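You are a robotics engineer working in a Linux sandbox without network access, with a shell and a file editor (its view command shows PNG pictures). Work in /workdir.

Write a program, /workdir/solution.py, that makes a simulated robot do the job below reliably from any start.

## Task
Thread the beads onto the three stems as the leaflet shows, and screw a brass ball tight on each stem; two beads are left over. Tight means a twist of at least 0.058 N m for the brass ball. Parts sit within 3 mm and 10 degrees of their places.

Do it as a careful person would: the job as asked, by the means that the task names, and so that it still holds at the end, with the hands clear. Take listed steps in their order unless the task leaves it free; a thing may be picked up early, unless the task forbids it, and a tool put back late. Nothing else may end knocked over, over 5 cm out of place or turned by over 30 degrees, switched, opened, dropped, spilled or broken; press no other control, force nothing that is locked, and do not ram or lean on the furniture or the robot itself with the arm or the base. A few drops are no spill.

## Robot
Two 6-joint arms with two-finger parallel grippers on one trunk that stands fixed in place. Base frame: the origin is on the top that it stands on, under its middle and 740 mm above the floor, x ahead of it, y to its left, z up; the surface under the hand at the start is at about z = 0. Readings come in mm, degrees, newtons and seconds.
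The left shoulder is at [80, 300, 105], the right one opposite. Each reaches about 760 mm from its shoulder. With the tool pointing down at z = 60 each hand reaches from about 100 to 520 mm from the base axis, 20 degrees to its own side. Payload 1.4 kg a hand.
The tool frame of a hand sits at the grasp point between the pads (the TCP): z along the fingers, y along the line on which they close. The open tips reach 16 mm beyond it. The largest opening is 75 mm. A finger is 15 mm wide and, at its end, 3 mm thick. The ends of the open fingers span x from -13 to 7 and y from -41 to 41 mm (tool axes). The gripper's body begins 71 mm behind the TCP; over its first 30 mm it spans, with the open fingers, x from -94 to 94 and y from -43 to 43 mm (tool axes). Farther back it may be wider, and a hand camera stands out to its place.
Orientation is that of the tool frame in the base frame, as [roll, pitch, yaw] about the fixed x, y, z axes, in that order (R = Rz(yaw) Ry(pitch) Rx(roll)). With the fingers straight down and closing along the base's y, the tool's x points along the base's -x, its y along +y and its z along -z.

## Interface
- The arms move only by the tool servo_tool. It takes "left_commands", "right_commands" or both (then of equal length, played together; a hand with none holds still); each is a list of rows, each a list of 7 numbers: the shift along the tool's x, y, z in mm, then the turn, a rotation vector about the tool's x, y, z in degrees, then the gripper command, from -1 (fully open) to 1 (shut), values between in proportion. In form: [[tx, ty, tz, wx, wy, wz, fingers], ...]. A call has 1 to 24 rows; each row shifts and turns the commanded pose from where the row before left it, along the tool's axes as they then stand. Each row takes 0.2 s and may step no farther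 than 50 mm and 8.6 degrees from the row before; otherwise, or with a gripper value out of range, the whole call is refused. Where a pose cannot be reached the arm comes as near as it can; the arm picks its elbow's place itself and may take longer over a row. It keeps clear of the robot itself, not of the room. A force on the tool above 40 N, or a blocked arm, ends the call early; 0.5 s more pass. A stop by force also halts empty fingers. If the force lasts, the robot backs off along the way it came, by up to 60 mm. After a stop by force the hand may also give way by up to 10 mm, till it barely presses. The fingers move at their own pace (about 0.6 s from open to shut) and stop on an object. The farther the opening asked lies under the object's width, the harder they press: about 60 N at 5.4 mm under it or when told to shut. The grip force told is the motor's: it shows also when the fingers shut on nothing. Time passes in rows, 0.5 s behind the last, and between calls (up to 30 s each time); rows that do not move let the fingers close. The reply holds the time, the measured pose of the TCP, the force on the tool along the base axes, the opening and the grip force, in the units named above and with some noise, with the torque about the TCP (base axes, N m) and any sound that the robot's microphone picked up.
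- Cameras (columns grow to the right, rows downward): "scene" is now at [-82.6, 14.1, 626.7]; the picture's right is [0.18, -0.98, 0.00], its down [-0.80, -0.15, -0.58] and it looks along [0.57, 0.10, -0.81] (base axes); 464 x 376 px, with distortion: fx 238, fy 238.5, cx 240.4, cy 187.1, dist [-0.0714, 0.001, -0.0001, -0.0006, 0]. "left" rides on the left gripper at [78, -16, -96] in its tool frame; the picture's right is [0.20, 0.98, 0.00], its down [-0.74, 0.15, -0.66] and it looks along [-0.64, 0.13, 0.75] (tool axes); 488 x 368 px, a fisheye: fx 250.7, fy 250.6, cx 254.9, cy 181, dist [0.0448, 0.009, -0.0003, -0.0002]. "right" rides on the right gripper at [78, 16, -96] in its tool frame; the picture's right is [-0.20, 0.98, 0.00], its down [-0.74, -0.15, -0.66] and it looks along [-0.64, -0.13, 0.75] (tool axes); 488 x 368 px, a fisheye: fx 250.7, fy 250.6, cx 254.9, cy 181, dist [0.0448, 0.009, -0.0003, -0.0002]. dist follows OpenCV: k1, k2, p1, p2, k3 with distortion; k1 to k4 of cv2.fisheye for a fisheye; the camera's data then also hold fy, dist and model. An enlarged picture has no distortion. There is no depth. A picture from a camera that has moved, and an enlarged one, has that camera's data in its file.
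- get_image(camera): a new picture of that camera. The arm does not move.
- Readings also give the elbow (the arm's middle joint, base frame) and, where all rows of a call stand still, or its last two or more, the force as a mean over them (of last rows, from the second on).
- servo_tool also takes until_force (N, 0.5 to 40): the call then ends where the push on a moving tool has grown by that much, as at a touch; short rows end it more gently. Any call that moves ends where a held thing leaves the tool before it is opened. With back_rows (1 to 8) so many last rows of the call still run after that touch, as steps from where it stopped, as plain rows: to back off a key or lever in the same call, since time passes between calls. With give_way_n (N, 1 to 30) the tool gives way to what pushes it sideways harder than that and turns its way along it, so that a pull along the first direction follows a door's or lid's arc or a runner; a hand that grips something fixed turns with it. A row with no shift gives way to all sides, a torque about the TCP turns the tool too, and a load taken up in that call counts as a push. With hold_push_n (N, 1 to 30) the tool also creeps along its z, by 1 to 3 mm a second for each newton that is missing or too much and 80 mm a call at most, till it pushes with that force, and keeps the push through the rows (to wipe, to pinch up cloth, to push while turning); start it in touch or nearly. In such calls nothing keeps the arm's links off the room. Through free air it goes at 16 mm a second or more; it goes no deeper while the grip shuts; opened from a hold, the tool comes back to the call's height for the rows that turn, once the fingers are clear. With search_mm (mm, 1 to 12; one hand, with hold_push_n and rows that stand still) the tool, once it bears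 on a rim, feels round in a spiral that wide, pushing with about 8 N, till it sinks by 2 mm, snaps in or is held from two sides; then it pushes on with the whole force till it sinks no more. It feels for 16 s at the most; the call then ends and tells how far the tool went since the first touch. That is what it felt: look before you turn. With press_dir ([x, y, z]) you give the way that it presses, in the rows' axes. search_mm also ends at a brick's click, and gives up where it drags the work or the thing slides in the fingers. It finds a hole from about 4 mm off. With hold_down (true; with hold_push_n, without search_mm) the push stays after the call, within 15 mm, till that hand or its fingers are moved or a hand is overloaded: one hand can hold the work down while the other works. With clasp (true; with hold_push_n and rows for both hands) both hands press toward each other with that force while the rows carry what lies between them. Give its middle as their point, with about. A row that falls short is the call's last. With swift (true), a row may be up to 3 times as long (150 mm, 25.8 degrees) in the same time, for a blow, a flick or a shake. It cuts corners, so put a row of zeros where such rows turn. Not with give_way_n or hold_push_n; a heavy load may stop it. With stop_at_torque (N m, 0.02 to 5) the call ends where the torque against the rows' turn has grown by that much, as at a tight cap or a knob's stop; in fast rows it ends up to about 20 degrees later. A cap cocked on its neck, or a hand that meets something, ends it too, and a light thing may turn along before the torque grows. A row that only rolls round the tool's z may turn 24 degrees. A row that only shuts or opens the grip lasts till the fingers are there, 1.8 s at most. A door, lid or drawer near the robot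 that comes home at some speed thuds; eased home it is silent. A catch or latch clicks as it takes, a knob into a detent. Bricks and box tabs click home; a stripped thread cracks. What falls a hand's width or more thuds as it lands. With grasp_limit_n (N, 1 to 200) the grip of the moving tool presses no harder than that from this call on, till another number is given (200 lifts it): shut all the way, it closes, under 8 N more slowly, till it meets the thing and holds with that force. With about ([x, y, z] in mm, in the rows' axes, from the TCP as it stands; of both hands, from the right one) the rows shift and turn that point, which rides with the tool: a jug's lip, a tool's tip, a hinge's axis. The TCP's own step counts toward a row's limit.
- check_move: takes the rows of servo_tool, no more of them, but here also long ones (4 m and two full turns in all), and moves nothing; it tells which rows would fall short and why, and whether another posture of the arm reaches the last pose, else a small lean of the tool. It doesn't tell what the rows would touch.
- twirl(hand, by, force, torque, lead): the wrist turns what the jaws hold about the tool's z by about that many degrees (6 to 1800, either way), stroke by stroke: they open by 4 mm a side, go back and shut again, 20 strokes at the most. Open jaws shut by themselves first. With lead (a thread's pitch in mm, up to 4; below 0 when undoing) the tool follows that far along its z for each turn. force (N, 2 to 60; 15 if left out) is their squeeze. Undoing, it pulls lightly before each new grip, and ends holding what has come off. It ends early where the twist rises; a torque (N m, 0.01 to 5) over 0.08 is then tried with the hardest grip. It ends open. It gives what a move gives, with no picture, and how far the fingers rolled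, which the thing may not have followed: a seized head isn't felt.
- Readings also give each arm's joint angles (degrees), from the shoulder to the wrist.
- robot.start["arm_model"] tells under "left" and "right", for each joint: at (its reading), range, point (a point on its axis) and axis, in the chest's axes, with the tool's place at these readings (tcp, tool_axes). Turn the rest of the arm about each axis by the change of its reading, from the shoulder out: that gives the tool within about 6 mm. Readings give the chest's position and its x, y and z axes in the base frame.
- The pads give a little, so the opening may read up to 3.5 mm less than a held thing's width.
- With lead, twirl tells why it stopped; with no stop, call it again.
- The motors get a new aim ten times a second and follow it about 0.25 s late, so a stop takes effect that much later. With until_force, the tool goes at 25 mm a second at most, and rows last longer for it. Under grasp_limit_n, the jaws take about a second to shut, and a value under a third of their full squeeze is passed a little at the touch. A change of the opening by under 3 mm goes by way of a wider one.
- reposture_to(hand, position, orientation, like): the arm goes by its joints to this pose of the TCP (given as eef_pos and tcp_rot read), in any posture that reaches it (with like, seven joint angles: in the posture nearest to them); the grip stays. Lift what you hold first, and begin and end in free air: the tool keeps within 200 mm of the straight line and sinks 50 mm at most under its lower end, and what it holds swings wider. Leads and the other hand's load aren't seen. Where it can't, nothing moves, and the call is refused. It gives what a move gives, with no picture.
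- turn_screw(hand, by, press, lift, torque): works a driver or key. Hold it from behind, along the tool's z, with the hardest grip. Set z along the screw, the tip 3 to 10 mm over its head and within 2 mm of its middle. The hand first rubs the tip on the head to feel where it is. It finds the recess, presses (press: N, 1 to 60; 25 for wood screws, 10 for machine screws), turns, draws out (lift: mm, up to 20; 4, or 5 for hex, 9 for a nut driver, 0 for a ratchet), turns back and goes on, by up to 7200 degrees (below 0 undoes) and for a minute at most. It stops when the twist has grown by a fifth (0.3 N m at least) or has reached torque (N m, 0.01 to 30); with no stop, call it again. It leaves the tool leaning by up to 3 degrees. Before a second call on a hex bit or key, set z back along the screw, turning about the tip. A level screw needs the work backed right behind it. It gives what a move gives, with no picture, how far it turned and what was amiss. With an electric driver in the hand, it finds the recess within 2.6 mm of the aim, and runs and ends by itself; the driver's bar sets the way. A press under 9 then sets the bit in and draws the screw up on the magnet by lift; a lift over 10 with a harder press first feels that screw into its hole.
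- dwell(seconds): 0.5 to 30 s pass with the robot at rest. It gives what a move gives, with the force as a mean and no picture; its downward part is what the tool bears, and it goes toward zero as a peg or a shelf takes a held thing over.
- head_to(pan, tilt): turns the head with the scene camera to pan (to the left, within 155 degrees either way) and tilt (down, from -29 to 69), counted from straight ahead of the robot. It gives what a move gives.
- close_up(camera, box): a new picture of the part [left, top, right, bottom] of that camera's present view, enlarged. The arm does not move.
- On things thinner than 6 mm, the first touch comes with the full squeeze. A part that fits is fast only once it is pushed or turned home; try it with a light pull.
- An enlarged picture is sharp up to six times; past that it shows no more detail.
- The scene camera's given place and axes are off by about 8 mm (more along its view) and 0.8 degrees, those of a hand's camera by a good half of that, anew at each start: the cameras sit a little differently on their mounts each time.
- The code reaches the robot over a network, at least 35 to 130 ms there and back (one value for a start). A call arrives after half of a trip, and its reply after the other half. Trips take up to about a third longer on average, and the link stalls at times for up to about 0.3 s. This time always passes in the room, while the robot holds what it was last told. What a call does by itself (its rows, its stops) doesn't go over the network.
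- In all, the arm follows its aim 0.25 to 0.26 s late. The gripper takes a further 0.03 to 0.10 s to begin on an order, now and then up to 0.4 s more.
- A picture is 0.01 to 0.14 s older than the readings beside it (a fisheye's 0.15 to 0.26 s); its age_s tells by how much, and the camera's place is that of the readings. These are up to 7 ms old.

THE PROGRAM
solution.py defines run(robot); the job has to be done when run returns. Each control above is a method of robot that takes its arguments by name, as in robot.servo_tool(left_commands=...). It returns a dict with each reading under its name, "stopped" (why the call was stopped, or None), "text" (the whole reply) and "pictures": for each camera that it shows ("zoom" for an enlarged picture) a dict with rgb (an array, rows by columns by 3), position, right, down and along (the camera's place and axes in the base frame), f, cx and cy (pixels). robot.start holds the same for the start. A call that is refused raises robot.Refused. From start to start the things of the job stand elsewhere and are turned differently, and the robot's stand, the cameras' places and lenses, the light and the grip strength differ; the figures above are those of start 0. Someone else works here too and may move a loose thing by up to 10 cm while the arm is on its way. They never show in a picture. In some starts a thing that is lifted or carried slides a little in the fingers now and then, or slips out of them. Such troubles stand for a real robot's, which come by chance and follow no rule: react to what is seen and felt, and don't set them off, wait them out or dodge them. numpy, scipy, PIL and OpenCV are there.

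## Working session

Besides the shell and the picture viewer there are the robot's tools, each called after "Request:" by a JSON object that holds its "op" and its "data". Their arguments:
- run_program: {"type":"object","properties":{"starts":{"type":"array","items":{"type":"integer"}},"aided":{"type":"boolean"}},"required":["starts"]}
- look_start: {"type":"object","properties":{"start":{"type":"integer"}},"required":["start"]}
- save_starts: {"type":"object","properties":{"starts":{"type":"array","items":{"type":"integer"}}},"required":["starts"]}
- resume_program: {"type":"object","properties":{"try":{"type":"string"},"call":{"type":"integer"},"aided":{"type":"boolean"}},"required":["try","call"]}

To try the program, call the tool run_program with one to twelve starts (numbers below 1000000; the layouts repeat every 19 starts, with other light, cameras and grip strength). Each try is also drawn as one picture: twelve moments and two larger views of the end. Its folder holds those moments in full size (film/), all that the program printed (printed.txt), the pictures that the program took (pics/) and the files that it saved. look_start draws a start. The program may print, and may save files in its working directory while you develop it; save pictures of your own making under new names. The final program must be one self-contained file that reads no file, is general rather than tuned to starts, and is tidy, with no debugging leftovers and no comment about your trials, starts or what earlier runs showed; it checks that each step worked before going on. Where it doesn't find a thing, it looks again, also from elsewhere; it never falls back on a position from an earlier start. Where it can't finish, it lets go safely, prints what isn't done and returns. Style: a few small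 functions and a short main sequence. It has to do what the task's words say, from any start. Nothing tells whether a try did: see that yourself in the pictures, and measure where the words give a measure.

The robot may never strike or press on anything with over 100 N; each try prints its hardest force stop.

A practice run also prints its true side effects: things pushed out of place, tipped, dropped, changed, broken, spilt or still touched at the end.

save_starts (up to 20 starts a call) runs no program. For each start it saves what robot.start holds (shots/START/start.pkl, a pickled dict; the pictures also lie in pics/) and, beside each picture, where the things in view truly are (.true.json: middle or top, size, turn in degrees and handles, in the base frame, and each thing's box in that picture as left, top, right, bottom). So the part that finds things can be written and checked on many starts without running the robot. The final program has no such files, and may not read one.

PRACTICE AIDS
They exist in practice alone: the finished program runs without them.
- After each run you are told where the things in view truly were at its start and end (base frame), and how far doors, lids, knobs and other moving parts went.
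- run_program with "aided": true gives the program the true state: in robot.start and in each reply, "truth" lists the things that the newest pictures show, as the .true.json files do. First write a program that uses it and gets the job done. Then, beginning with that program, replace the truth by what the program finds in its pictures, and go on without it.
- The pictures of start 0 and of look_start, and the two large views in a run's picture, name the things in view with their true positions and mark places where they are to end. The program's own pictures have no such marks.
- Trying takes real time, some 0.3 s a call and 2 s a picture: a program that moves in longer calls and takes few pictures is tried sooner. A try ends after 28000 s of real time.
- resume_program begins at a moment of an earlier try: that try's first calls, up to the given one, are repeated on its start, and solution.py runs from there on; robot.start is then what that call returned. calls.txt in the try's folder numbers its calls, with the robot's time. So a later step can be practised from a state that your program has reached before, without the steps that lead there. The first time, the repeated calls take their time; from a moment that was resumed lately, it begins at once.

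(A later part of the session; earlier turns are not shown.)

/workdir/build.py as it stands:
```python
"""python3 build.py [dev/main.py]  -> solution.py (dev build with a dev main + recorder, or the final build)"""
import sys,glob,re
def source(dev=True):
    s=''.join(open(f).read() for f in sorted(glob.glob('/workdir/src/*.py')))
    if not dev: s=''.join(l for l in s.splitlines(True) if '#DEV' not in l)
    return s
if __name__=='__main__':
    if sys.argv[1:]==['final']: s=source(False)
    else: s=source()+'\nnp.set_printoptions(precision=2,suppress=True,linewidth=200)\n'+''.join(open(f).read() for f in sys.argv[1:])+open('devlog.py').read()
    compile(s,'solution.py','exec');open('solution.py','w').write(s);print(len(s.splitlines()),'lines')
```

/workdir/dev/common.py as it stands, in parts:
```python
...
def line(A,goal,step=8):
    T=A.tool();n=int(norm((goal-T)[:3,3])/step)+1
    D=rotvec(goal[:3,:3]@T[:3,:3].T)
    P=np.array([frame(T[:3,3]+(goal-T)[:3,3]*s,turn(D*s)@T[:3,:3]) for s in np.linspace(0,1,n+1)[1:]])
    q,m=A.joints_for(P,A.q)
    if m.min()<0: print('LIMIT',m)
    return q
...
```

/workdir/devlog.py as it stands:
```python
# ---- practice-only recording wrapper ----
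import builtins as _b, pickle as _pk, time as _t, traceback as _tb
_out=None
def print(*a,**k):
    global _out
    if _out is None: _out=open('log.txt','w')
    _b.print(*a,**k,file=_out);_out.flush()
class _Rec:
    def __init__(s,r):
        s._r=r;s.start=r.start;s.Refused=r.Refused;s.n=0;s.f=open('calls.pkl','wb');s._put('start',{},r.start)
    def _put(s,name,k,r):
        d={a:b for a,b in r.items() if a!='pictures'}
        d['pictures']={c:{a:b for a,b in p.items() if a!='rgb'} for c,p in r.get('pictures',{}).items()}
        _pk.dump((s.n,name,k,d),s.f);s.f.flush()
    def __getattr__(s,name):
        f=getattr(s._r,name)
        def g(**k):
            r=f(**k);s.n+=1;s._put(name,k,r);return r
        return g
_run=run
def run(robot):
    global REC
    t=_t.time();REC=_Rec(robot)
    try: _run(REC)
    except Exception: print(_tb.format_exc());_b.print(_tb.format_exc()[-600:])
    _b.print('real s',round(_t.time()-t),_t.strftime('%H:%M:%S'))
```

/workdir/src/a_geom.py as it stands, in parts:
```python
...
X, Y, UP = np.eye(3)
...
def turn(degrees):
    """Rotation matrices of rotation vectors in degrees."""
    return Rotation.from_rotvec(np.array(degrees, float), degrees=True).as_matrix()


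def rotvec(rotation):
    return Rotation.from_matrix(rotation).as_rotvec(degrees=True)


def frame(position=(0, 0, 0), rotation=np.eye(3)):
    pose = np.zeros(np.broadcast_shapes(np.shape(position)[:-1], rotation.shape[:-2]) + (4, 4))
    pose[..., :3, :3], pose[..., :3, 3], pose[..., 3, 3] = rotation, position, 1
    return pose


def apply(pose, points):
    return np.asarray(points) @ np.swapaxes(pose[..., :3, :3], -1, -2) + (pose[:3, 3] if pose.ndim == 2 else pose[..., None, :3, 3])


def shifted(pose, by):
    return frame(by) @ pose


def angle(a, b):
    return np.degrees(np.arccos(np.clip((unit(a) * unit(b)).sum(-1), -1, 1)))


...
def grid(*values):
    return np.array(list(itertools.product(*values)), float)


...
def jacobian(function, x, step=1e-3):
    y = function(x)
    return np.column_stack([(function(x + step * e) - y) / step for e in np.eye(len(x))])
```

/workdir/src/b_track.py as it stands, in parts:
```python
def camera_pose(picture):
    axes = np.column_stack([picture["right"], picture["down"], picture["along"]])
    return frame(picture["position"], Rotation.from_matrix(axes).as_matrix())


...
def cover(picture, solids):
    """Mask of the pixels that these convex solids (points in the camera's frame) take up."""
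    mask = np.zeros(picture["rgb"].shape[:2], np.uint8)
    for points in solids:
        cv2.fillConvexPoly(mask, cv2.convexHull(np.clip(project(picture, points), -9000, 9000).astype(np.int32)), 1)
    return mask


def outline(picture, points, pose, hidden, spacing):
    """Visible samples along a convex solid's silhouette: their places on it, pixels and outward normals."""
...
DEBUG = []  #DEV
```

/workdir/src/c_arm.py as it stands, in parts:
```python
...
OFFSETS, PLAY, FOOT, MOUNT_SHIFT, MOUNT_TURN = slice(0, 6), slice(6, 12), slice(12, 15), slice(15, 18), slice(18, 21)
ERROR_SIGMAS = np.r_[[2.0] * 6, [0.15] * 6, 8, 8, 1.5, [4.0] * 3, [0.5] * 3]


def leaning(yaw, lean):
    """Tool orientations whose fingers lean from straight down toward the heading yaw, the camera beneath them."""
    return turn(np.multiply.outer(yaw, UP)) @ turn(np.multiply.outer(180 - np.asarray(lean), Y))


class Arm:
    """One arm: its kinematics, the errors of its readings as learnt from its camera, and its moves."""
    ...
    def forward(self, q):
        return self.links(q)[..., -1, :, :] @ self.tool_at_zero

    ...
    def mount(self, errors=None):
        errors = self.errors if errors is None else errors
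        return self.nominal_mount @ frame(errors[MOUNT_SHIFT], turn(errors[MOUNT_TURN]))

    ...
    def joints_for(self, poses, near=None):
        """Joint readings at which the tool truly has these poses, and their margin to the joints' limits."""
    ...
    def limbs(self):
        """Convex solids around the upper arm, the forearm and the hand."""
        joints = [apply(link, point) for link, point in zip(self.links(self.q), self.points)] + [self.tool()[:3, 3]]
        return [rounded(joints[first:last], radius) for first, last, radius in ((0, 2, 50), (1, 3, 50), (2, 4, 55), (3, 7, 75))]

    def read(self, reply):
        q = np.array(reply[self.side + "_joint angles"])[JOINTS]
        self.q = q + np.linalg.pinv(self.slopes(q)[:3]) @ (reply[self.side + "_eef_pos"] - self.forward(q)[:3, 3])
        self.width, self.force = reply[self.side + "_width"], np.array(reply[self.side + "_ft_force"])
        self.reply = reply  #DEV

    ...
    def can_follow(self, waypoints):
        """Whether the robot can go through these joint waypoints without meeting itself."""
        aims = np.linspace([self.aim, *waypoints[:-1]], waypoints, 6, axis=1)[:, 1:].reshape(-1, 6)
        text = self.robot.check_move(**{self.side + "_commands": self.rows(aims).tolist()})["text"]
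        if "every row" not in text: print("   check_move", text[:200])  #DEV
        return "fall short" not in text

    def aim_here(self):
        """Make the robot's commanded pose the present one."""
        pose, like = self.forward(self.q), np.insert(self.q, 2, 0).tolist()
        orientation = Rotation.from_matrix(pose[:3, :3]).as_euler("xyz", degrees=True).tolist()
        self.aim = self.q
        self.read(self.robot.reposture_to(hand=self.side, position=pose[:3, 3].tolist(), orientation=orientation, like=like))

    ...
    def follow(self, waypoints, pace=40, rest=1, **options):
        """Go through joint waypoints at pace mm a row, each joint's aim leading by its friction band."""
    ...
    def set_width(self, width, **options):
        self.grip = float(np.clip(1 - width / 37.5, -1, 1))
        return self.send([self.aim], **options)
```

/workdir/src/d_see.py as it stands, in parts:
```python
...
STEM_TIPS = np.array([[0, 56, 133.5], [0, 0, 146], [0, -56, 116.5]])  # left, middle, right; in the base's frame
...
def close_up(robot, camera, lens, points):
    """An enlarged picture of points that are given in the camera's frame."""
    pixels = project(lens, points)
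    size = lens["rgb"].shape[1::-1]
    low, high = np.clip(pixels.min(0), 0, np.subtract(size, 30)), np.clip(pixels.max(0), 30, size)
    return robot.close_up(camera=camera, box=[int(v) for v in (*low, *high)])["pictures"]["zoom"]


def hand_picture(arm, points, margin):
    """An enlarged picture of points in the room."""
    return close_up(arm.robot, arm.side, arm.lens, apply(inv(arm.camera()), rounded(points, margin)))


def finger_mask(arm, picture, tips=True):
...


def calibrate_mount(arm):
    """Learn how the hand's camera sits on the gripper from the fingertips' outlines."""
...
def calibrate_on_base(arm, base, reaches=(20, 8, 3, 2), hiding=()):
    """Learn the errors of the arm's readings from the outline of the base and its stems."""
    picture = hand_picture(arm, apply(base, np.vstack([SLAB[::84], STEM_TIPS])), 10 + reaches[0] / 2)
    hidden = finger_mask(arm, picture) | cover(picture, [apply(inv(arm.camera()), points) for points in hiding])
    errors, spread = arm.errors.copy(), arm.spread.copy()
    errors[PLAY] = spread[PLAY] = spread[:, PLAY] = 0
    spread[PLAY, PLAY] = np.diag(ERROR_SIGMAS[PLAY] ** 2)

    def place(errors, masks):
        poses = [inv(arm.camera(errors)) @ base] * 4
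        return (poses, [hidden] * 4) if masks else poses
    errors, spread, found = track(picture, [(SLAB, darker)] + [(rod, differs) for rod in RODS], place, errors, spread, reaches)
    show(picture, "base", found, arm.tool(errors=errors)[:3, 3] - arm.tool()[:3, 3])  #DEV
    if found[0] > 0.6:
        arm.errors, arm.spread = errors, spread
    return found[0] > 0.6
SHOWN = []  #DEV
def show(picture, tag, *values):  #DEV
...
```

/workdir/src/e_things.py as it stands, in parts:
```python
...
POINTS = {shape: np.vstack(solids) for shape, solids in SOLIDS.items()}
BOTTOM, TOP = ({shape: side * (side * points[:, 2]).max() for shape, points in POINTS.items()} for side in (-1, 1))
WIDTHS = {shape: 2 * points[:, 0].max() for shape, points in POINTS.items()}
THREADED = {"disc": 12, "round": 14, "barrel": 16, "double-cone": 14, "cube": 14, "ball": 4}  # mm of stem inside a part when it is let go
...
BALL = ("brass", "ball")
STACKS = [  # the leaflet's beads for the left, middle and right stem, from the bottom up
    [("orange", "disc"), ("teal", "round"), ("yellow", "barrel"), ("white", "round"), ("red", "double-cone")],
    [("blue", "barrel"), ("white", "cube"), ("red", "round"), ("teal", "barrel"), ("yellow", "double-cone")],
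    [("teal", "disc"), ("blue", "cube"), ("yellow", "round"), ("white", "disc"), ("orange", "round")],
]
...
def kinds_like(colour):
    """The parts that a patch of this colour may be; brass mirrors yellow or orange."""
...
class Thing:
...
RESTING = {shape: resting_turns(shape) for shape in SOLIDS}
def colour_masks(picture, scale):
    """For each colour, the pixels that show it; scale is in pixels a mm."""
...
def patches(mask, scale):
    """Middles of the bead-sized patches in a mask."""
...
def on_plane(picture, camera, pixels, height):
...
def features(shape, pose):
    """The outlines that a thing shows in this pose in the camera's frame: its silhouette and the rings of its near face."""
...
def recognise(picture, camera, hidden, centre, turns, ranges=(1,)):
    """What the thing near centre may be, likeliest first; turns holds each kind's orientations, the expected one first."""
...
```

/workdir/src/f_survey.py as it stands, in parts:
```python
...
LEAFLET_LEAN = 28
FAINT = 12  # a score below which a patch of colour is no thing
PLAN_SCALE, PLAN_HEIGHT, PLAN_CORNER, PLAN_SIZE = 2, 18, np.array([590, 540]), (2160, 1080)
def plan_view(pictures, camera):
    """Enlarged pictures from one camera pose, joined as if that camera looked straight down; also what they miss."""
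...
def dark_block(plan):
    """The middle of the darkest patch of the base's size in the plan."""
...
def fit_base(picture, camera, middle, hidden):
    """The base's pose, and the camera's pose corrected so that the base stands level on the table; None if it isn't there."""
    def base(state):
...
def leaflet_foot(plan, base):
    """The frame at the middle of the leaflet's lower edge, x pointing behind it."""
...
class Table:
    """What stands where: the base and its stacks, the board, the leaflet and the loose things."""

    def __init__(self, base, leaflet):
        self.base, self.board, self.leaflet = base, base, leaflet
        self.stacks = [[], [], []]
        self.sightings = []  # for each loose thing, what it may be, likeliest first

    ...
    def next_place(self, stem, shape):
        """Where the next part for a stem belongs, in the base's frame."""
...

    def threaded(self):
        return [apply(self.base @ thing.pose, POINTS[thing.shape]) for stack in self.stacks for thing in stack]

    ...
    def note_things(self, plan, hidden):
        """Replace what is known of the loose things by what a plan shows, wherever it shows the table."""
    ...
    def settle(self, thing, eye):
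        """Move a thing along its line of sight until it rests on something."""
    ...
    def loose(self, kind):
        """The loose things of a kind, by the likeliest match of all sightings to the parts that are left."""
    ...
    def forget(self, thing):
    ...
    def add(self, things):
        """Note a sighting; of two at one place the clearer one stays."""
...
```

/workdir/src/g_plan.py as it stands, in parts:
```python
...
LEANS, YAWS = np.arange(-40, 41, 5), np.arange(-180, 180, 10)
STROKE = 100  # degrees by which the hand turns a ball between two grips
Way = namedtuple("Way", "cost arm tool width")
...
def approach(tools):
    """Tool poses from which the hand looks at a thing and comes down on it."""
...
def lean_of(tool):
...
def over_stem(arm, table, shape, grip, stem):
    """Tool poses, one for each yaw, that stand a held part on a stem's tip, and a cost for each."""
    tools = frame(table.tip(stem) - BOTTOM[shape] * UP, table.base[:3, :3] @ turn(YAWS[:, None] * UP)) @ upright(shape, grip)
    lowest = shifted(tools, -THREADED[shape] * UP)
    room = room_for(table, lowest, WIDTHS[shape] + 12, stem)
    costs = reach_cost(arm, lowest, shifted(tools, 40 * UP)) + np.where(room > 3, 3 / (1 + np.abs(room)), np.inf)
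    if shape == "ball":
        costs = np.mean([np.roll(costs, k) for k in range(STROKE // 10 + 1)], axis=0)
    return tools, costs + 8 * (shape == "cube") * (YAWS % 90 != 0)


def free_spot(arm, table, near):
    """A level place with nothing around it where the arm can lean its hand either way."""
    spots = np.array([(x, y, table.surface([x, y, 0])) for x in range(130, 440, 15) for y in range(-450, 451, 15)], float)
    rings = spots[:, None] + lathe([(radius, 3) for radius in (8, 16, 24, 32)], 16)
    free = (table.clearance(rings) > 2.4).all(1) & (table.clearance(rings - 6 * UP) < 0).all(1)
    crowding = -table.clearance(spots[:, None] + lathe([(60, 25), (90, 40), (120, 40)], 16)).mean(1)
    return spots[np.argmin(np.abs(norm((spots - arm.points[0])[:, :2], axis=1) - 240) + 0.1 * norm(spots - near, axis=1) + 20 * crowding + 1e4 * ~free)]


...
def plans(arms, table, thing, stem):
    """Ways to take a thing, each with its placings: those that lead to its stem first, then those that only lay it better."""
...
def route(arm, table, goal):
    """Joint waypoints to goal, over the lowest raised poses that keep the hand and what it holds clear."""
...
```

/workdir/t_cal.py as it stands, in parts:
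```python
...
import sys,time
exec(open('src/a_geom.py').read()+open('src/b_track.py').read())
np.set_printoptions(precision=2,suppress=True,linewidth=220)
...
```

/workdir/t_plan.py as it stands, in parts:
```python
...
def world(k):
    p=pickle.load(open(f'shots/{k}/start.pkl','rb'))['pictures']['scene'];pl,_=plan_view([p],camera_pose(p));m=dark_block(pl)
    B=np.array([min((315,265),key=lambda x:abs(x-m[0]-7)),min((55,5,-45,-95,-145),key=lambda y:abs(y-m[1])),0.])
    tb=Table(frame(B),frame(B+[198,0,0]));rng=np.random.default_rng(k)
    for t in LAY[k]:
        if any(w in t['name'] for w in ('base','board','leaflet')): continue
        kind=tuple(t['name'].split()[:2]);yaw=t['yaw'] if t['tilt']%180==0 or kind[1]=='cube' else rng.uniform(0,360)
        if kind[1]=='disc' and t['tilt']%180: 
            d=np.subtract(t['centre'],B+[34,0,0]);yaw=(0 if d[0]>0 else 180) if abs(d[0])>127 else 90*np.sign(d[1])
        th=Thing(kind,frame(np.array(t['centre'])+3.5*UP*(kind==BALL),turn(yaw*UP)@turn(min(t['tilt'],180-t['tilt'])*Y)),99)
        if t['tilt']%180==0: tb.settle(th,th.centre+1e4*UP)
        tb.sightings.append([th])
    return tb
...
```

```bash
cd /workdir; python3 - <<'E'
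def sub(f,a,b):
    s=open(f).read();assert a in s,(f,a);open(f,'w').write(s.replace(a,b))
sub('src/a_geom.py',"return Rotation.from_matrix(rotation).as_rotvec(degrees=True)","return Rotation.from_matrix(rotation.reshape(-1, 3, 3)).as_rotvec(degrees=True).reshape(rotation.shape[:-1])")
sub('src/d_see.py','''    errors, spread = arm.errors.copy(), arm.spread.copy()
    errors[PLAY] = spread[PLAY] = spread[:, PLAY] = 0
    spread[PLAY, PLAY] = np.diag(ERROR_SIGMAS[PLAY] ** 2)
''','''    errors, spread = arm.errors.copy(), arm.spread + np.diag(ERROR_DRIFT ** 2)
    errors[PLAY] = spread[PLAY] = spread[:, PLAY] = 0
    spread[PLAY, PLAY] = np.diag(ERROR_SIGMAS[PLAY] ** 2)
''')
sub('src/d_see.py','''    if found[0] > 0.6:
        arm.errors, arm.spread = errors, spread
    return found[0] > 0.6
''','''    fits = found[0] > 0.6 and found[1:].max() > 0.6
    if fits:
        arm.errors, arm.spread = errors, spread
    return fits
''')
sub('src/c_arm.py','''[4.0] * 3, [0.5] * 3]
''','''[4.0] * 3, [0.5] * 3]
ERROR_DRIFT = np.r_[0.05, [0] * 11, 0.3, 0.3, [0] * 7]  # from one look at the base to the next
''')
sub('src/f_survey.py','''    def __init__(self, base, leaflet):
        self.base, self.board, self.leaflet = base, base, leaflet
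''','''    def __init__(self, base, leaflet, eye=None):
        self.base, self.board, self.leaflet, self.eye = base, base, leaflet, eye
''')
E
cat > src/h_move.py <<'E'


# ---------------------------------------------------------------- moves

class Setback(Exception):
    """A step that didn't work."""


def move(arm, waypoints, pace=40):
    stopped = arm.follow(waypoints, pace, rest=0)
    if stopped:
        raise Setback(stopped)
    if norm((arm.forward(arm.q) - arm.forward(waypoints[-1]))[:3, 3]) > 15:
        arm.aim_here()
        raise Setback("the arm fell short of its aim")


def travel(arm, table, tool):
    """Go to a tool pose, around the obstacles."""
    goal, margin = arm.joints_for(tool)
    if margin < 0:
        raise Setback("a pose is out of reach")
    for q in route(arm, table, goal):
        if np.abs(q - arm.q).max() > 0.5:
            move(arm, [q])


def straight(arm, tool, pace=12):
    """Go to a tool pose along a straight line."""
    start = arm.tool()
    shares = np.linspace(0, 1, int(norm((tool - start)[:3, 3]) / pace) + 2)[1:, None]
    poses = frame(start[:3, 3] + shares * (tool - start)[:3, 3], turn(shares * rotvec(tool[:3, :3] @ start[:3, :3].T)) @ start[:3, :3])
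    q, margins = arm.joints_for(poses, arm.q)
    if margins.min() < -20:
        raise Setback("a pose is out of reach")
    move(arm, np.clip(q, *arm.limits.T), pace + 1)


def nudge(arm, point, goal, tolerance):
    """Bring a point of the tool to goal, mostly by the wrist, which moves most finely; returns whether it got there."""
    ease = np.array([0.02, 0.01, 0.03, 1, 1, 0])
    for _ in range(5):
        miss = (goal - apply(arm.tool(), point)) / tolerance
        print("   nudge", miss * tolerance)  #DEV
        if norm(miss) < 1:
            return True
        slopes = jacobian(lambda q: apply(arm.tool(q), point) / tolerance, arm.q)
        move(arm, [arm.q + ease * (slopes.T @ np.linalg.solve(slopes * ease @ slopes.T + 0.02 * np.eye(3), miss))])
    return norm((goal - apply(arm.tool(), point)) / tolerance) < 2


def park(arm, table):
    """Stand aside, out of the other arm's way and of the scene camera's view."""
    side = np.sign(arm.points[0, 1])
    tool = frame([195, 534 * side, 220], leaning(60 * side, 20))
    if norm((arm.tool() - tool)[:3, 3]) > 30:
        travel(arm, table, tool)


def shut_on(arm, shape):
    """Close the fingers gently and check that a thing of this shape's width is between them."""
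    arm.set_width(0, grasp_limit_n=SQUEEZE)
    print("   shut", shape, arm.width, arm.reply[arm.side + "_grip_force"])  #DEV
    if not -4.5 < arm.width - WIDTHS[shape] < 2:
        raise Setback(f"the fingers didn't close on the {shape}")
E
cat > src/i_look.py <<'E'


# ---------------------------------------------------------------- looks

def survey(arms, table=None):
    """Find the base, the leaflet and the loose things with the scene camera; returns the table as it is now."""
    robot = arms[0].robot
    for arm in arms:
        park(arm, table or Table(frame(300 * X), frame(500 * X)))
    lens = robot.get_image(camera="scene")["pictures"]["scene"]
    eye = table.eye if table else camera_pose(lens)

    def zoom(middle, half):
        return close_up(robot, "scene", lens, apply(inv(eye), middle + grid((-1, 1), (-1, 1), (-1, 1)) * half))
    tiles = [zoom(middle, (125, 185, 0)) for middle in grid((190, 400), (330, 0, -330), [10])]
    middle = dark_block(plan_view(tiles, eye)[0])
    picture = zoom(middle + 60 * UP, (65, 125, 65))
    found = fit_base(picture, eye, middle, np.zeros(picture["rgb"].shape[:2], np.uint8))
    if not found:
        raise Setback("the base is not to be seen")
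    plan, missed = plan_view(tiles, found[1])
    table = table or Table(found[0], leaflet_foot(plan, found[0]))
    table.base, table.eye = found
    table.note_things(plan, missed | cover(plan, [apply(inv(camera_pose(plan)), limb) for arm in arms for limb in arm.limbs()]))
    print("survey", table.base[:3, 3], rotvec(table.base[:3, :3]), len(table.sightings), [(s[0].kind, s[0].centre.round(), round(s[0].score), round(angle(s[0].pose[:3, 2], UP))) for s in table.sightings])  #DEV
    import os; os.makedirs("fits", exist_ok=True); SHOWN.append("plan"); cv2.imwrite(f"fits/{len(SHOWN):03d}_plan.jpg", plan["rgb"][..., ::-1])  #DEV
    return table


def calibrate(arm, table):
    """Learn how the arm's readings err, from its own fingertips and from the base seen from several sides."""
    side = np.sign(arm.points[0, 1])
    travel(arm, table, frame([300, 300 * side, 220], leaning(0, 40)))
    mounts = views = 0
    for width in (70, 50, 60, 40):
        if mounts < 2:
            arm.set_width(width)
            mounts += calibrate_mount(arm)
    for yaw, distance, height, lean in ((50, 120, 200, 25), (75, 170, 130, 35), (20, 100, 210, 20), (45, 20, 200, 25), (35, 140, 190, 30), (60, 90, 200, 25)):
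        tool = frame(table.base[:3, 3] + turn(-side * yaw * UP) @ [-distance, 0, height], leaning(-side * yaw, lean))
        if views < 4 and arm.joints_for(tool)[1] > 3:
            travel(arm, table, tool)
            views += calibrate_on_base(arm, table.base, (20, 8, 3, 2) if views else (70, 25, 8, 3, 2), table.threaded())
    print("calibrated", arm.side, mounts, views, arm.errors)  #DEV
    if not mounts or views < 3:
        raise Setback(f"the {arm.side} hand's camera doesn't make out its fingers and the base")


def sight_base(arm, table, reach=20, held=()):
    """Check that the base is where it was, and correct the arm's errors by it."""
    if not calibrate_on_base(arm, table.base, (reach, 8, 3, 2), [*table.threaded(), *held]):
        raise Setback("the base is not where it was")


def look_at(arm, table, thing):
    """Renew a thing's sighting from close by; returns it and how far above its resting place the hand sees it."""
    picture, camera = hand_picture(arm, [thing.centre], 35), arm.camera()
    scale, hidden = picture["f"] / apply(inv(camera), thing.centre)[2], finger_mask(arm, picture)
    colours = ("yellow", "orange") if thing.kind == BALL else thing.kind[:1]
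    seen = [(on_plane(picture, camera, middle, thing.centre[2]), colour) for colour in colours
            for middle in patches(colour_masks(picture, scale)[colour] & (hidden == 0), scale)]
    centre, colour = min(seen, key=lambda s: norm(s[0] - thing.centre), default=(thing.centre, colours[0]))
    if norm(centre - thing.centre) > 20:
        centre = thing.centre
    things = recognise(picture, camera, hidden, centre, {kind: RESTING[kind[1]] for kind in kinds_like(colour)}, (0.95, 1, 1.05))
    sketch(picture, camera, things[0], "look", len(seen), things[0].centre - thing.centre, [(t.kind, round(t.score)) for t in things])  #DEV
    table.forget(thing)
    if things[0].score < CLEAR:
        raise Setback(f"the {' '.join(thing.kind)} is no longer where it was")
    rise = things[0].centre[2]
    for other in things:
        table.settle(other, other.centre + 1e4 * UP)
    table.add(things)
    return things, np.clip(rise - things[0].centre[2], -6, 6)


def in_hand(arm, kind, grip):
    """The pose of the held part in the tool's frame, measured anew."""
    picture, camera = hand_picture(arm, [apply(arm.tool(), grip[:3, 3])], 24), arm.mount()
    near = int(camera[1, 3] > 0)
    hidden = cv2.dilate(cover(picture, [apply(inv(camera), solids(arm.width)[near]) for solids in (fingertips, finger_roots)]), np.ones((7, 7)))
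    turns = turn(np.outer((0, -12, 12, -25, 25, -40, 40), Y)) @ grip[:3, :3]
    thing = recognise(picture, camera, hidden, grip[:3, 3] * [1, 0, 1], {kind: turns}, (0.96, 1, 1.04))[0]
    sketch(picture, camera, thing, "in hand", round(thing.score), thing.centre, "moved", thing.centre - grip[:3, 3], round(angle(thing.pose[:3, 2], grip[:3, 2]), 1))  #DEV
    if thing.score < CLEAR:
        raise Setback(f"the {' '.join(kind)} is not to be seen between the fingers")
    return thing.pose


def on_stem(arm, table, kind, place):
    """The part that the hand's camera sees at a place on a stem (in the base's frame), or None."""
    centre = apply(table.base, place[:3, 3])
    picture, camera = hand_picture(arm, [centre], 24), arm.camera()
    turns = table.base[:3, :3] @ RESTING[kind[1]][:15 if kind[1] == "cube" else 1]
    thing = recognise(picture, camera, finger_mask(arm, picture), centre, {kind: turns})[0]
    sketch(picture, camera, thing, "on stem", round(thing.score), thing.centre - centre)  #DEV
    return thing if thing.score > CLEAR and norm(thing.centre - centre) < 8 else None
def sketch(picture, camera, thing, tag, *values):  #DEV
    pose = inv(camera) @ thing.pose; none = np.zeros(picture["rgb"].shape[:2], np.uint8)  #DEV
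    pixels = np.vstack([outline(picture, points, pose, none, 6)[1] for points, _ in features(thing.shape, pose)])  #DEV
    DEBUG[:] = [pixels, np.ones(len(pixels))]; show(picture, tag, *values)  #DEV
E
cat > src/j_job.py <<'E'


# ---------------------------------------------------------------- the job

def choose(arms, table, thing, stem):
    """The best plan for a thing that the robot can carry out, with the other arm parked."""
    for way, aside in plans(arms, table, thing, stem):
        for other in arms:
            if other is not way.arm:
                park(other, table)
        above, down = way.arm.joints_for(np.array([approach(way.tool), way.tool]))[0]
        if way.arm.can_follow([*route(way.arm, table, above), down]):
            return way, aside
    raise Setback(f"there is no way to take the {' '.join(thing.kind)}")


def go_to_part(arms, table, kind, stem):
    """Bring a hand above a loose part of this kind, seen from there; returns the part and the plan for it."""
    seen, rise, looker = [], 0, None
    for _ in range(8):
        things = table.loose(kind)
        if not things:
            raise Setback(f"no {' '.join(kind)} is to be seen")
        thing = max(things, key=lambda thing: thing in seen)
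        way, aside = choose(arms, table, thing, stem)
        print("  plan", thing.centre, round(angle(thing.pose[:3, 2], UP)), way.arm.side, round(way.cost, 1), np.round([np.degrees(np.arctan2(-way.tool[0, 1], way.tool[1, 1])), lean_of(way.tool)]), apply(inv(way.tool), thing.centre), way.width, bool(aside))  #DEV
        step = inv(way.arm.tool()) @ approach(way.tool)
        if thing in seen and way.arm is looker and norm(step[:3, 3]) < 20 and norm(rotvec(step[:3, :3])) < 25:
            return thing, way, aside, rise
        looker = way.arm
        looker.set_width(WIDTHS[thing.shape] + 14)
        travel(looker, table, approach(way.tool))
        seen, rise = look_at(looker, table, thing)
    raise Setback(f"the {' '.join(kind)} doesn't come into clear view")


def grasp(table, thing, way, rise):
    """Take a thing and lift it clear; returns its pose in the tool's frame."""
    arm, tool = way.arm, shifted(way.tool, rise * UP)
    if abs(arm.width - way.width) > 2:
        arm.set_width(way.width)
    straight(arm, approach(tool), 20)
    straight(arm, tool)
    point = apply(inv(way.tool), thing.centre)
    nudge(arm, point, thing.centre + rise * UP, np.array([1.6, 1.6, 1.6]))
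    grip = inv(arm.tool()) @ shifted(thing.pose, rise * UP)
    table.forget(thing)
    shut_on(arm, thing.shape)
    straight(arm, approach(tool))
    return in_hand(arm, thing.kind, grip)


def set_down(arm, table, kind, grip, aside):
    """Put the held part on the table in a pose from which it can be taken better."""
    tools, costs = aside(arm, grip)
    if costs.min() == np.inf:
        raise Setback(f"there is no way to set the {' '.join(kind)} down")
    tool = tools[costs.argmin()]
    travel(arm, table, approach(tool))
    straight(arm, tool, 8)
    nudge(arm, grip[:3, 3], (tool @ grip)[:3, 3], np.array([5, 5, 1.2]))
    arm.set_width(WIDTHS[kind[1]] + 10)
    straight(arm, approach(tool))
    table.add([Thing(kind, tool @ grip, CLEAR)])


def line_up(arm, table, kind, grip, stem):
    """Bring the held part's hole just above a stem's tip; returns the part's pose in the tool's frame."""
    tip, foot = table.tip(stem), BOTTOM[kind[1]] * UP
    for gap in (STEM_TIPS[:, 2].max() + 20 - tip[2], GAP, GAP, GAP):
        tools, costs = over_stem(arm, table, kind[1], grip, stem)
        if costs.min() == np.inf:
            raise Setback(f"the {' '.join(kind)} lies askew in the fingers")
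        tool = shifted(tools[np.argmin(costs + norm(rotvec(tools[:, :3, :3] @ arm.tool()[:3, :3].T), axis=1) / (400 if gap > GAP else 20))], gap * UP)
        print("  hover", gap, np.round([np.degrees(np.arctan2(-tool[0, 1], tool[1, 1])), lean_of(tool)]))  #DEV
        travel(arm, table, tool) if gap > GAP else straight(arm, tool)
        sight_base(arm, table, held=[apply(arm.tool() @ grip, 1.15 * POINTS[kind[1]])])
        if gap > GAP:
            continue
        grip = in_hand(arm, kind, grip)
        held = arm.tool() @ grip
        mouth = apply(grip, foot * np.sign(held[2, 2]))
        arc_way = jacobian(lambda q: apply(arm.tool(q), mouth), arm.q)[:, 1]
        goal = tip + arc_way * (apply(arm.tool(), mouth)[2] - tip[2] + 1.5) / arc_way[2] - 1.5 * UP
        print("   tilt", round(angle(held[:3, 2], UP), 1), "gap", goal[2] - tip[2])  #DEV
        if abs(held[2, 2]) > 0.995 and norm(goal - apply(arm.tool(), mouth)) < 5 and nudge(arm, mouth, goal, np.array([0.6, 0.6, 20])):
            return grip, mouth
    raise Setback(f"the {' '.join(kind)} can't be lined up with its stem")


def thread(arm, table, kind, grip, stem):
    """Lower the held part over a stem by the shoulder alone, which keeps it in line; returns its pose in the tool's frame."""
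    tip, depth = table.tip(stem), THREADED[kind[1]]
    for _ in range(3):
        grip, mouth = line_up(arm, table, kind, grip, stem)
        for _ in range(2):
            drop = apply(arm.tool(), mouth)[2] - tip[2] + depth
            if drop > 1.5:
                arm.follow([arm.q + drop / -arm.slopes(arm.q)[2, 1] * np.eye(6)[1]], pace=4)
                print("   lowered", apply(arm.tool(), mouth) - tip, arm.force)  #DEV
        grip = in_hand(arm, kind, grip)
        held = arm.tool() @ grip
        miss = apply(held, BOTTOM[kind[1]] * np.sign(held[2, 2]) * UP) - tip
        print("   threaded", miss, round(angle(held[:3, 2], UP), 1))  #DEV
        if norm(miss[:2]) < 4 and miss[2] < -0.5 * depth and abs(held[2, 2]) > 0.96:
            return grip
        straight(arm, shifted(arm.tool(), (GAP + 8 - miss[2]) * UP), 6)
    raise Setback(f"the {' '.join(kind)} doesn't go onto its stem")


def put_on_stem(arms, table, kind, stem):
    """Fetch a part, by way of the table if it lies badly, and put it on a stem."""
    for _ in range(4):
        thing, way, aside, rise = go_to_part(arms, table, kind, stem)
        arm, grip = way.arm, grasp(table, thing, way, rise)
        if not aside:
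            break
        set_down(arm, table, kind, grip, aside)
    else:
        raise Setback(f"the {' '.join(kind)} won't stand on end")
    grip = thread(arm, table, kind, grip, stem)
    if kind == BALL: return arm, grip  #DEV
    arm.set_width(WIDTHS[kind[1]] + 12)
    straight(arm, shifted(arm.tool(), 35 * UP))
    place = table.next_place(stem, kind[1])
    thing = on_stem(arm, table, kind, place)
    table.stacks[stem].append(Thing(kind, frame(place[:3, 3], (inv(table.base) @ thing.pose)[:3, :3]) if thing else place))
    if not thing: print("   NOT SEEN ON STEM")  #DEV


def recover(arms, table):
    """Open and lift the hands, then see how things stand."""
    for arm in arms:
        if arm.grip > 0.9:
            arm.set_width(arm.width + 14)
            straight(arm, shifted(arm.tool(), 30 * UP))
    survey(arms, table)


def start(robot):
    arms = [Arm(robot, side) for side in ("left", "right")]
    robot.head_to(pan=0, tilt=58)
    table = survey(arms)
    for arm in arms:
        calibrate(arm, table)
        park(arm, table)
    return arms, table
E
python3 - <<'E'
def sub(f,a,b):
    s=open(f).read();assert a in s,(f,a);open(f,'w').write(s.replace(a,b))
sub('/workdir/src/g_plan.py','STROKE = 100','SQUEEZE, GAP = 15, 8  # N of grip; mm between a stem\'s tip and the part that waits above it\nSTROKE = 100')
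sub('/workdir/src/f_survey.py','FAINT = 12  # a score below which a patch of colour is no thing','FAINT, CLEAR = 12, 20  # scores that a thing must reach in the scene camera\'s and in a hand camera\'s picture')
E
cat > dev/state.py <<'E'
import pickle,base64
def dump_state(arms,table,tag,**extra):
    d=dict(n=REC.n,arms=[{k:getattr(a,k) for k in ('errors','spread','aim','grip','q','width')} for a in arms],
        table={k:getattr(table,k) for k in ('base','board','leaflet','eye')},stacks=[[(t.kind,t.pose) for t in s] for s in table.stacks],
        sightings=[[(t.kind,t.pose,t.score) for t in s] for s in table.sightings],**extra)
    import os;os.makedirs('states',exist_ok=True);pickle.dump(d,open(f'states/{tag}.pkl','wb'));print('STATE',tag,'call',REC.n)
E
cat > dev/m1.py <<'E'
def run(robot):
    arms,table=start(robot);fails=0
    for n,(stem,kind) in enumerate([(s,k) for s in range(3) for k in STACKS[s]]+[(2,BALL)]):
        for attempt in range(3):
            print('STEP',n,kind,stem,'t',arms[0].reply['time'],arms[1].reply['time']);dump_state(arms,table,f'{n}_{attempt}')
            try:
                r=put_on_stem(arms,table,kind,stem);break
            except Setback as why:
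                print('SETBACK',why);_b.print(n,'setback',str(why)[:70]);fails+=1
                recover(arms,table)
        else: return
        if fails>5: return
    dump_state(arms,table,'ball',side=r[0].side,held=r[1])
E
python3 build.py dev/state.py dev/m1.py; export OMP_NUM_THREADS=1 OPENBLAS_NUM_THREADS=1; timeout 570 python3 t_plan.py 1 2 5 10 11 14 2>&1 | tail -30
```

```text
1268 lines
1 17   ('white', 'cube') [314. 367.   8.] tilt 90 cost 14.8 left (11, 40) [ 6.  -0.  14.2] w14 -> (150, -25) aside [250.   450.    11.21]
  ('white', 'cube') [250. 450.   8.] tilt 0 cost 3.0 left (-30, 25) [ 1.5  0.  11.6] w14 -> (0, 25)
2 19   ('white', 'cube') [295. 318.   8.] tilt 90 cost 10.6 left (-54, 40) [ 3.   0.  11.6] w14 -> (150, -25) aside [250.   450.    11.21]
  ('white', 'cube') [250. 450.   8.] tilt 0 cost 3.1 left (-30, 30) [ 1.5  0.  11.6] w14 -> (-90, 30)
5 16   ('white', 'cube') [236. 266.   8.] tilt 90 cost 14.6 left (-27, 25) [-1.5 -0.  14.2] w14 -> (-80, -40) aside [250.   450.    11.21]
  ('white', 'cube') [250. 450.   8.] tilt 0 cost 2.8 left (10, 25) [ 1.5  0.  11.6] w14 -> (-90, 25)
10 15   ('brass', 'ball') [384.  264.   16.3] tilt 0 cost 1.0 left (-50, 25) [-1.5  0.   9. ] w14 -> (70, 25) aside [280.  390.   17.3]
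  ('brass', 'ball') [280.  390.   16.3] tilt 0 cost 0.9 left (-10, 25) [-1.5  0.   9. ] w14 -> (-10, 25) aside [250.  450.   17.3]
  ('brass', 'ball') [250.  450.   16.3] tilt 0 cost 0.9 left (-10, 25) [-1.5 -0.   9. ] w14 -> (60, 25) aside [295.  345.   17.3]
  ('brass', 'ball') [295.  345.   16.3] tilt 0 cost 0.9 left (0, 25) [-1.5  0.   9. ] w14 -> (-10, 25) aside [250.  450.   17.3]
11 14   ('yellow', 'barrel') [ 405. -400.    8.] tilt 87 NONE
14 17   ('teal', 'barrel') [ 194. -342.    8.] tilt 87 cost 7.1 right (130, -35) [-3.  0.  9.] w14 -> (130, 36) aside [145.   -75.    14.74]
  ('teal', 'barrel') [145.  -75.   12.5] tilt 0 cost 1.4 right (20, 25) [-1.5 -0.   9. ] w14 -> (30, 25)
```

```bash
cd /workdir; python3 - <<'E'
def sub(f,a,b):
    s=open(f).read();assert a in s,(f,a);open(f,'w').write(s.replace(a,b))
sub('src/g_plan.py','range(-450, 451, 15)','range(-390, 391, 15)')
sub('src/g_plan.py','''    if shape == "ball":
        costs = np.mean([np.roll(costs, k) for k in range(STROKE // 10 + 1)], axis=0)
''','')
E
python3 build.py dev/state.py dev/m1.py
```

```text
1266 lines
```

Request:
{"op": "run_program", "data": {"starts": [0,1,3,11], "aided": true}}

```text
start 0: the program ran to its end; ended at 193 s after 179 calls; force stops 1, the hardest at 40 N; side effects: none; picture: runs/018_start0/film.png
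truly, at the start (base frame, mm): orange disc bead middle [255.0, 145.0, 18.0], turned -90.0 degrees; teal round bead middle [179.0, -167.0, 9.0], turned 103.0 degrees; yellow barrel bead middle [449.0, -285.0, 25.0], turned 148.0 degrees; white round bead middle [398.0, -245.0, 21.0], turned -123.0 degrees; red double-cone bead middle [294.0, 108.0, 22.0], turned -169.0 degrees; blue barrel bead middle [308.0, -180.0, 25.0], turned -90.0 degrees; white cube bead middle [312.0, 286.0, 8.0], turned 131.0 degrees; red round bead middle [231.0, 204.0, 21.0], turned -177.0 degrees; teal barrel bead middle [225.0, -233.0, 25.0], turned 24.0 degrees; yellow double-cone bead middle [394.0, 156.0, 22.0], turned 9.0 degrees; teal disc bead middle [343.0, -275.0, 18.0], turned -115.0 degrees; blue cube bead middle [335.0, 176.0, 20.0], turned -101.0 degrees; yellow round bead middle [278.0, -237.0, 21.0], turned 23.0 degrees; white disc bead middle [361.0, -180.0, 18.0], turned -90.0 degrees; orange round bead middle [363.0, 241.0, 21.0], turned -86.0 degrees; brass ball middle [188.0, -47.0, 13.0], turned 0.0 degrees
truly, at the end (base frame, mm): orange disc bead middle [510.0, -24.0, 6.0], turned 50.0 degrees; teal round bead middle [149.0, -281.0, 10.0], turned 164.0 degrees; yellow barrel bead middle [449.0, -285.0, 25.0], turned 147.0 degrees; white round bead middle [398.0, -245.0, 21.0], turned -123.0 degrees; red double-cone bead middle [294.0, 108.0, 22.0], turned -169.0 degrees; blue barrel bead middle [308.0, -180.0, 25.0], turned -90.0 degrees; white cube bead middle [312.0, 286.0, 8.0], turned 131.0 degrees; red round bead middle [231.0, 204.0, 21.0], turned -177.0 degrees; teal barrel bead middle [225.0, -233.0, 25.0], turned 23.0 degrees; yellow double-cone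 bead middle [394.0, 156.0, 22.0], turned 9.0 degrees; teal disc bead middle [343.0, -275.0, 18.0], turned -115.0 degrees; blue cube bead middle [335.0, 176.0, 20.0], turned -101.0 degrees; yellow round bead middle [278.0, -237.0, 21.0], turned 23.0 degrees; white disc bead middle [361.0, -180.0, 18.0], turned -90.0 degrees; orange round bead middle [363.0, 241.0, 21.0], turned -86.0 degrees; brass ball middle [188.0, -47.0, 13.0], turned 0.0 degrees
1 setback the arm fell short of its aim
1 setback stopped in row 4 (right hand): the force on the tool passed its limit 
1 setback the base is not where it was
real s 280 08:06:23

start 1: the program ran to its end; ended at 327 s after 261 calls; force stops 0; side effects: none; picture: runs/018_start1/film.png
truly, at the start (base frame, mm): orange disc bead middle [255.0, 245.0, 18.0], turned -90.0 degrees; teal round bead middle [206.0, 8.0, 9.0], turned 123.0 degrees; yellow barrel bead middle [368.0, -184.0, 25.0], turned -73.0 degrees; white round bead middle [361.0, -135.0, 21.0], turned -90.0 degrees; red double-cone bead middle [308.0, 190.0, 22.0], turned -90.0 degrees; blue barrel bead middle [308.0, -80.0, 25.0], turned -90.0 degrees; white cube bead middle [314.0, 367.0, 8.0], turned -169.0 degrees; red round bead middle [243.0, 384.0, 9.0], turned 101.0 degrees; teal barrel bead middle [233.0, -130.0, 25.0], turned -11.0 degrees; yellow double-cone bead middle [389.0, 217.0, 22.0], turned 89.0 degrees; teal disc bead middle [308.0, -190.0, 18.0], turned -90.0 degrees; blue cube bead middle [286.0, 283.0, 20.0], turned -142.0 degrees; yellow round bead middle [308.0, -135.0, 21.0], turned -90.0 degrees; white disc bead middle [361.0, -80.0, 18.0], turned -90.0 degrees; orange round bead middle [388.0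, 378.0, 9.0], turned 18.0 degrees; brass ball middle [254.0, 8.0, 25.0], turned -6.0 degrees
truly, at the end (base frame, mm): orange disc bead middle [315.0, 111.0, 42.0], turned -164.0 degrees; teal round bead middle [315.0, 111.0, 56.0], turned 106.0 degrees; yellow barrel bead middle [315.0, 112.0, 77.0], turned -125.0 degrees; red double-cone bead middle [308.0, 190.0, 22.0], turned -90.0 degrees; blue barrel bead middle [308.0, -80.0, 25.0], turned -90.0 degrees; white cube bead middle [314.0, 367.0, 8.0], turned -169.0 degrees; red round bead middle [243.0, 384.0, 9.0], turned 101.0 degrees; teal barrel bead middle [233.0, -130.0, 25.0], turned -11.0 degrees; yellow double-cone bead middle [389.0, 217.0, 22.0], turned 89.0 degrees; teal disc bead middle [308.0, -190.0, 18.0], turned -90.0 degrees; blue cube bead middle [286.0, 283.0, 20.0], turned -142.0 degrees; yellow round bead middle [308.0, -135.0, 21.0], turned -90.0 degrees; white disc bead middle [361.0, -80.0, 18.0], turned -90.0 degrees; orange round bead middle [388.0, 378.0, 9.0], turned 18.0 degrees; brass ball middle [254.0, 8.0, 25.0], turned -6.0 degrees; brass ball middle [476.0, 244.0, 25.0], turned -117.0 degrees
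2 setback the yellow barrel doesn't go onto its stem
2 setback the yellow barrel is no longer where it was
2 setback the yellow barrel is no longer where it was
real s 537 08:10:40

start 3: the program ran to its end; ended at 305 s after 262 calls; force stops 0; side effects: stems barrel yellow on the floor; picture: runs/018_start3/film.png
truly, at the start (base frame, mm): orange disc bead middle [212.0, 166.0, 11.0], turned 13.0 degrees; teal round bead middle [234.0, 18.0, 21.0], turned -49.0 degrees; yellow barrel bead middle [412.0, -173.0, 25.0], turned 54.0 degrees; white round bead middle [356.0, -119.0, 21.0], turned 6.0 degrees; red double-cone bead middle [315.0, 199.0, 22.0], turned -139.0 degrees; blue barrel bead middle [308.0, -80.0, 25.0], turned -90.0 degrees; white cube bead middle [272.0, 331.0, 20.0], turned 116.0 degrees; red round bead middle [176.0, 309.0, 9.0], turned 123.0 degrees; teal barrel bead middle [209.0, -127.0, 13.0], turned 110.0 degrees; yellow double-cone bead middle [402.0, 278.0, 22.0], turned 0.0 degrees; teal disc bead middle [308.0, -190.0, 18.0], turned -90.0 degrees; blue cube bead middle [308.0, 245.0, 20.0], turned -90.0 degrees; yellow round bead middle [273.0, -119.0, 21.0], turned 115.0 degrees; white disc bead middle [392.0, -14.0, 18.0], turned -41.0 degrees; orange round bead middle [396.0, 357.0, 9.0], turned 53.0 degrees; brass ball middle [446.0, 156.0, 25.0], turned -120.0 degrees
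truly, at the end (base frame, mm): orange disc bead middle [316.0, 111.0, 42.0], turned 161.0 degrees; teal round bead middle [316.0, 111.0, 56.0], turned -48.0 degrees; white round bead middle [356.0, -119.0, 21.0], turned 6.0 degrees; red double-cone bead middle [315.0, 199.0, 22.0], turned -139.0 degrees; blue barrel bead middle [308.0, -80.0, 25.0], turned -90.0 degrees; white cube bead middle [272.0, 331.0, 20.0], turned 116.0 degrees; red round bead middle [176.0, 309.0, 9.0], turned 123.0 degrees; teal barrel bead middle [209.0, -127.0, 13.0], turned 110.0 degrees; yellow double-cone bead middle [402.0, 278.0, 22.0], turned 0.0 degrees; teal disc bead middle [308.0, -190.0, 18.0], turned -90.0 degrees; blue cube bead middle [308.0, 245.0, 20.0], turned -90.0 degrees; yellow round bead middle [273.0, -119.0, 21.0], turned 115.0 degrees; white disc bead middle [392.0, -14.0, 18.0], turned -41.0 degrees; orange round bead middle [396.0, 357.0, 9.0], turned 53.0 degrees; brass ball middle [446.0, 156.0, 25.0], turned -120.0 degrees; brass ball middle [379.0, -65.0, 25.0], turned 32.0 degrees
2 setback the yellow barrel lies askew in the fingers
2 setback the yellow barrel lies askew in the fingers
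2 setback the base is not where it was
real s 444 08:09:07

start 11: the program ran to its end; ended at 118 s after 103 calls; force stops 0; side effects: none; picture: runs/018_start11/film.png
truly, at the start (base frame, mm): orange disc bead middle [212.0, 96.0, 11.0], turned -68.0 degrees; teal round bead middle [230.0, -221.0, 21.0], turned -180.0 degrees; yellow barrel bead middle [405.0, -400.0, 8.0], turned -176.0 degrees; white round bead middle [439.0, -316.0, 21.0], turned -38.0 degrees; red double-cone bead middle [308.0, 40.0, 22.0], turned -90.0 degrees; blue barrel bead middle [308.0, -230.0, 25.0], turned -90.0 degrees; white cube bead middle [308.0, 150.0, 20.0], turned -90.0 degrees; red round bead middle [275.0, 192.0, 21.0], turned -49.0 degrees; teal barrel bead middle [255.0, -285.0, 25.0], turned -90.0 degrees; yellow double-cone bead middle [432.0, 87.0, 22.0], turned -92.0 degrees; teal disc bead middle [282.0, -398.0, 6.0], turned -75.0 degrees; blue cube bead middle [334.0, 103.0, 20.0], turned -94.0 degrees; yellow round bead middle [340.0, -291.0, 21.0], turned 156.0 degrees; white disc bead middle [420.0, -257.0, 18.0], turned 2.0 degrees; orange round bead middle [404.0, 141.0, 21.0], turned 60.0 degrees; brass ball middle [208.0, -97.0, 13.0], turned -152.0 degrees
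truly, at the end (base frame, mm): teal round bead middle [230.0, -221.0, 21.0], turned -180.0 degrees; yellow barrel bead middle [405.0, -400.0, 8.0], turned -176.0 degrees; white round bead middle [439.0, -316.0, 21.0], turned -38.0 degrees; red double-cone bead middle [308.0, 40.0, 22.0], turned -90.0 degrees; blue barrel bead middle [308.0, -230.0, 25.0], turned -90.0 degrees; white cube bead middle [308.0, 150.0, 20.0], turned -90.0 degrees; red round bead middle [275.0, 192.0, 21.0], turned -49.0 degrees; teal barrel bead middle [255.0, -285.0, 25.0], turned -90.0 degrees; yellow double-cone bead middle [432.0, 87.0, 22.0], turned -92.0 degrees; teal disc bead middle [282.0, -398.0, 6.0], turned -75.0 degrees; blue cube bead middle [334.0, 103.0, 20.0], turned -94.0 degrees; yellow round bead middle [340.0, -291.0, 21.0], turned 156.0 degrees; white disc bead middle [420.0, -257.0, 18.0], turned 2.0 degrees; orange round bead middle [404.0, 141.0, 21.0], turned 60.0 degrees; brass ball middle [208.0, -97.0, 13.0], turned -152.0 degrees; brass ball middle [249.0, -153.0, 25.0], turned -174.0 degrees
0 setback the base is not where it was
0 setback no orange disc is to be seen
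0 setback no orange disc is to be seen
real s 165 08:04:26
```

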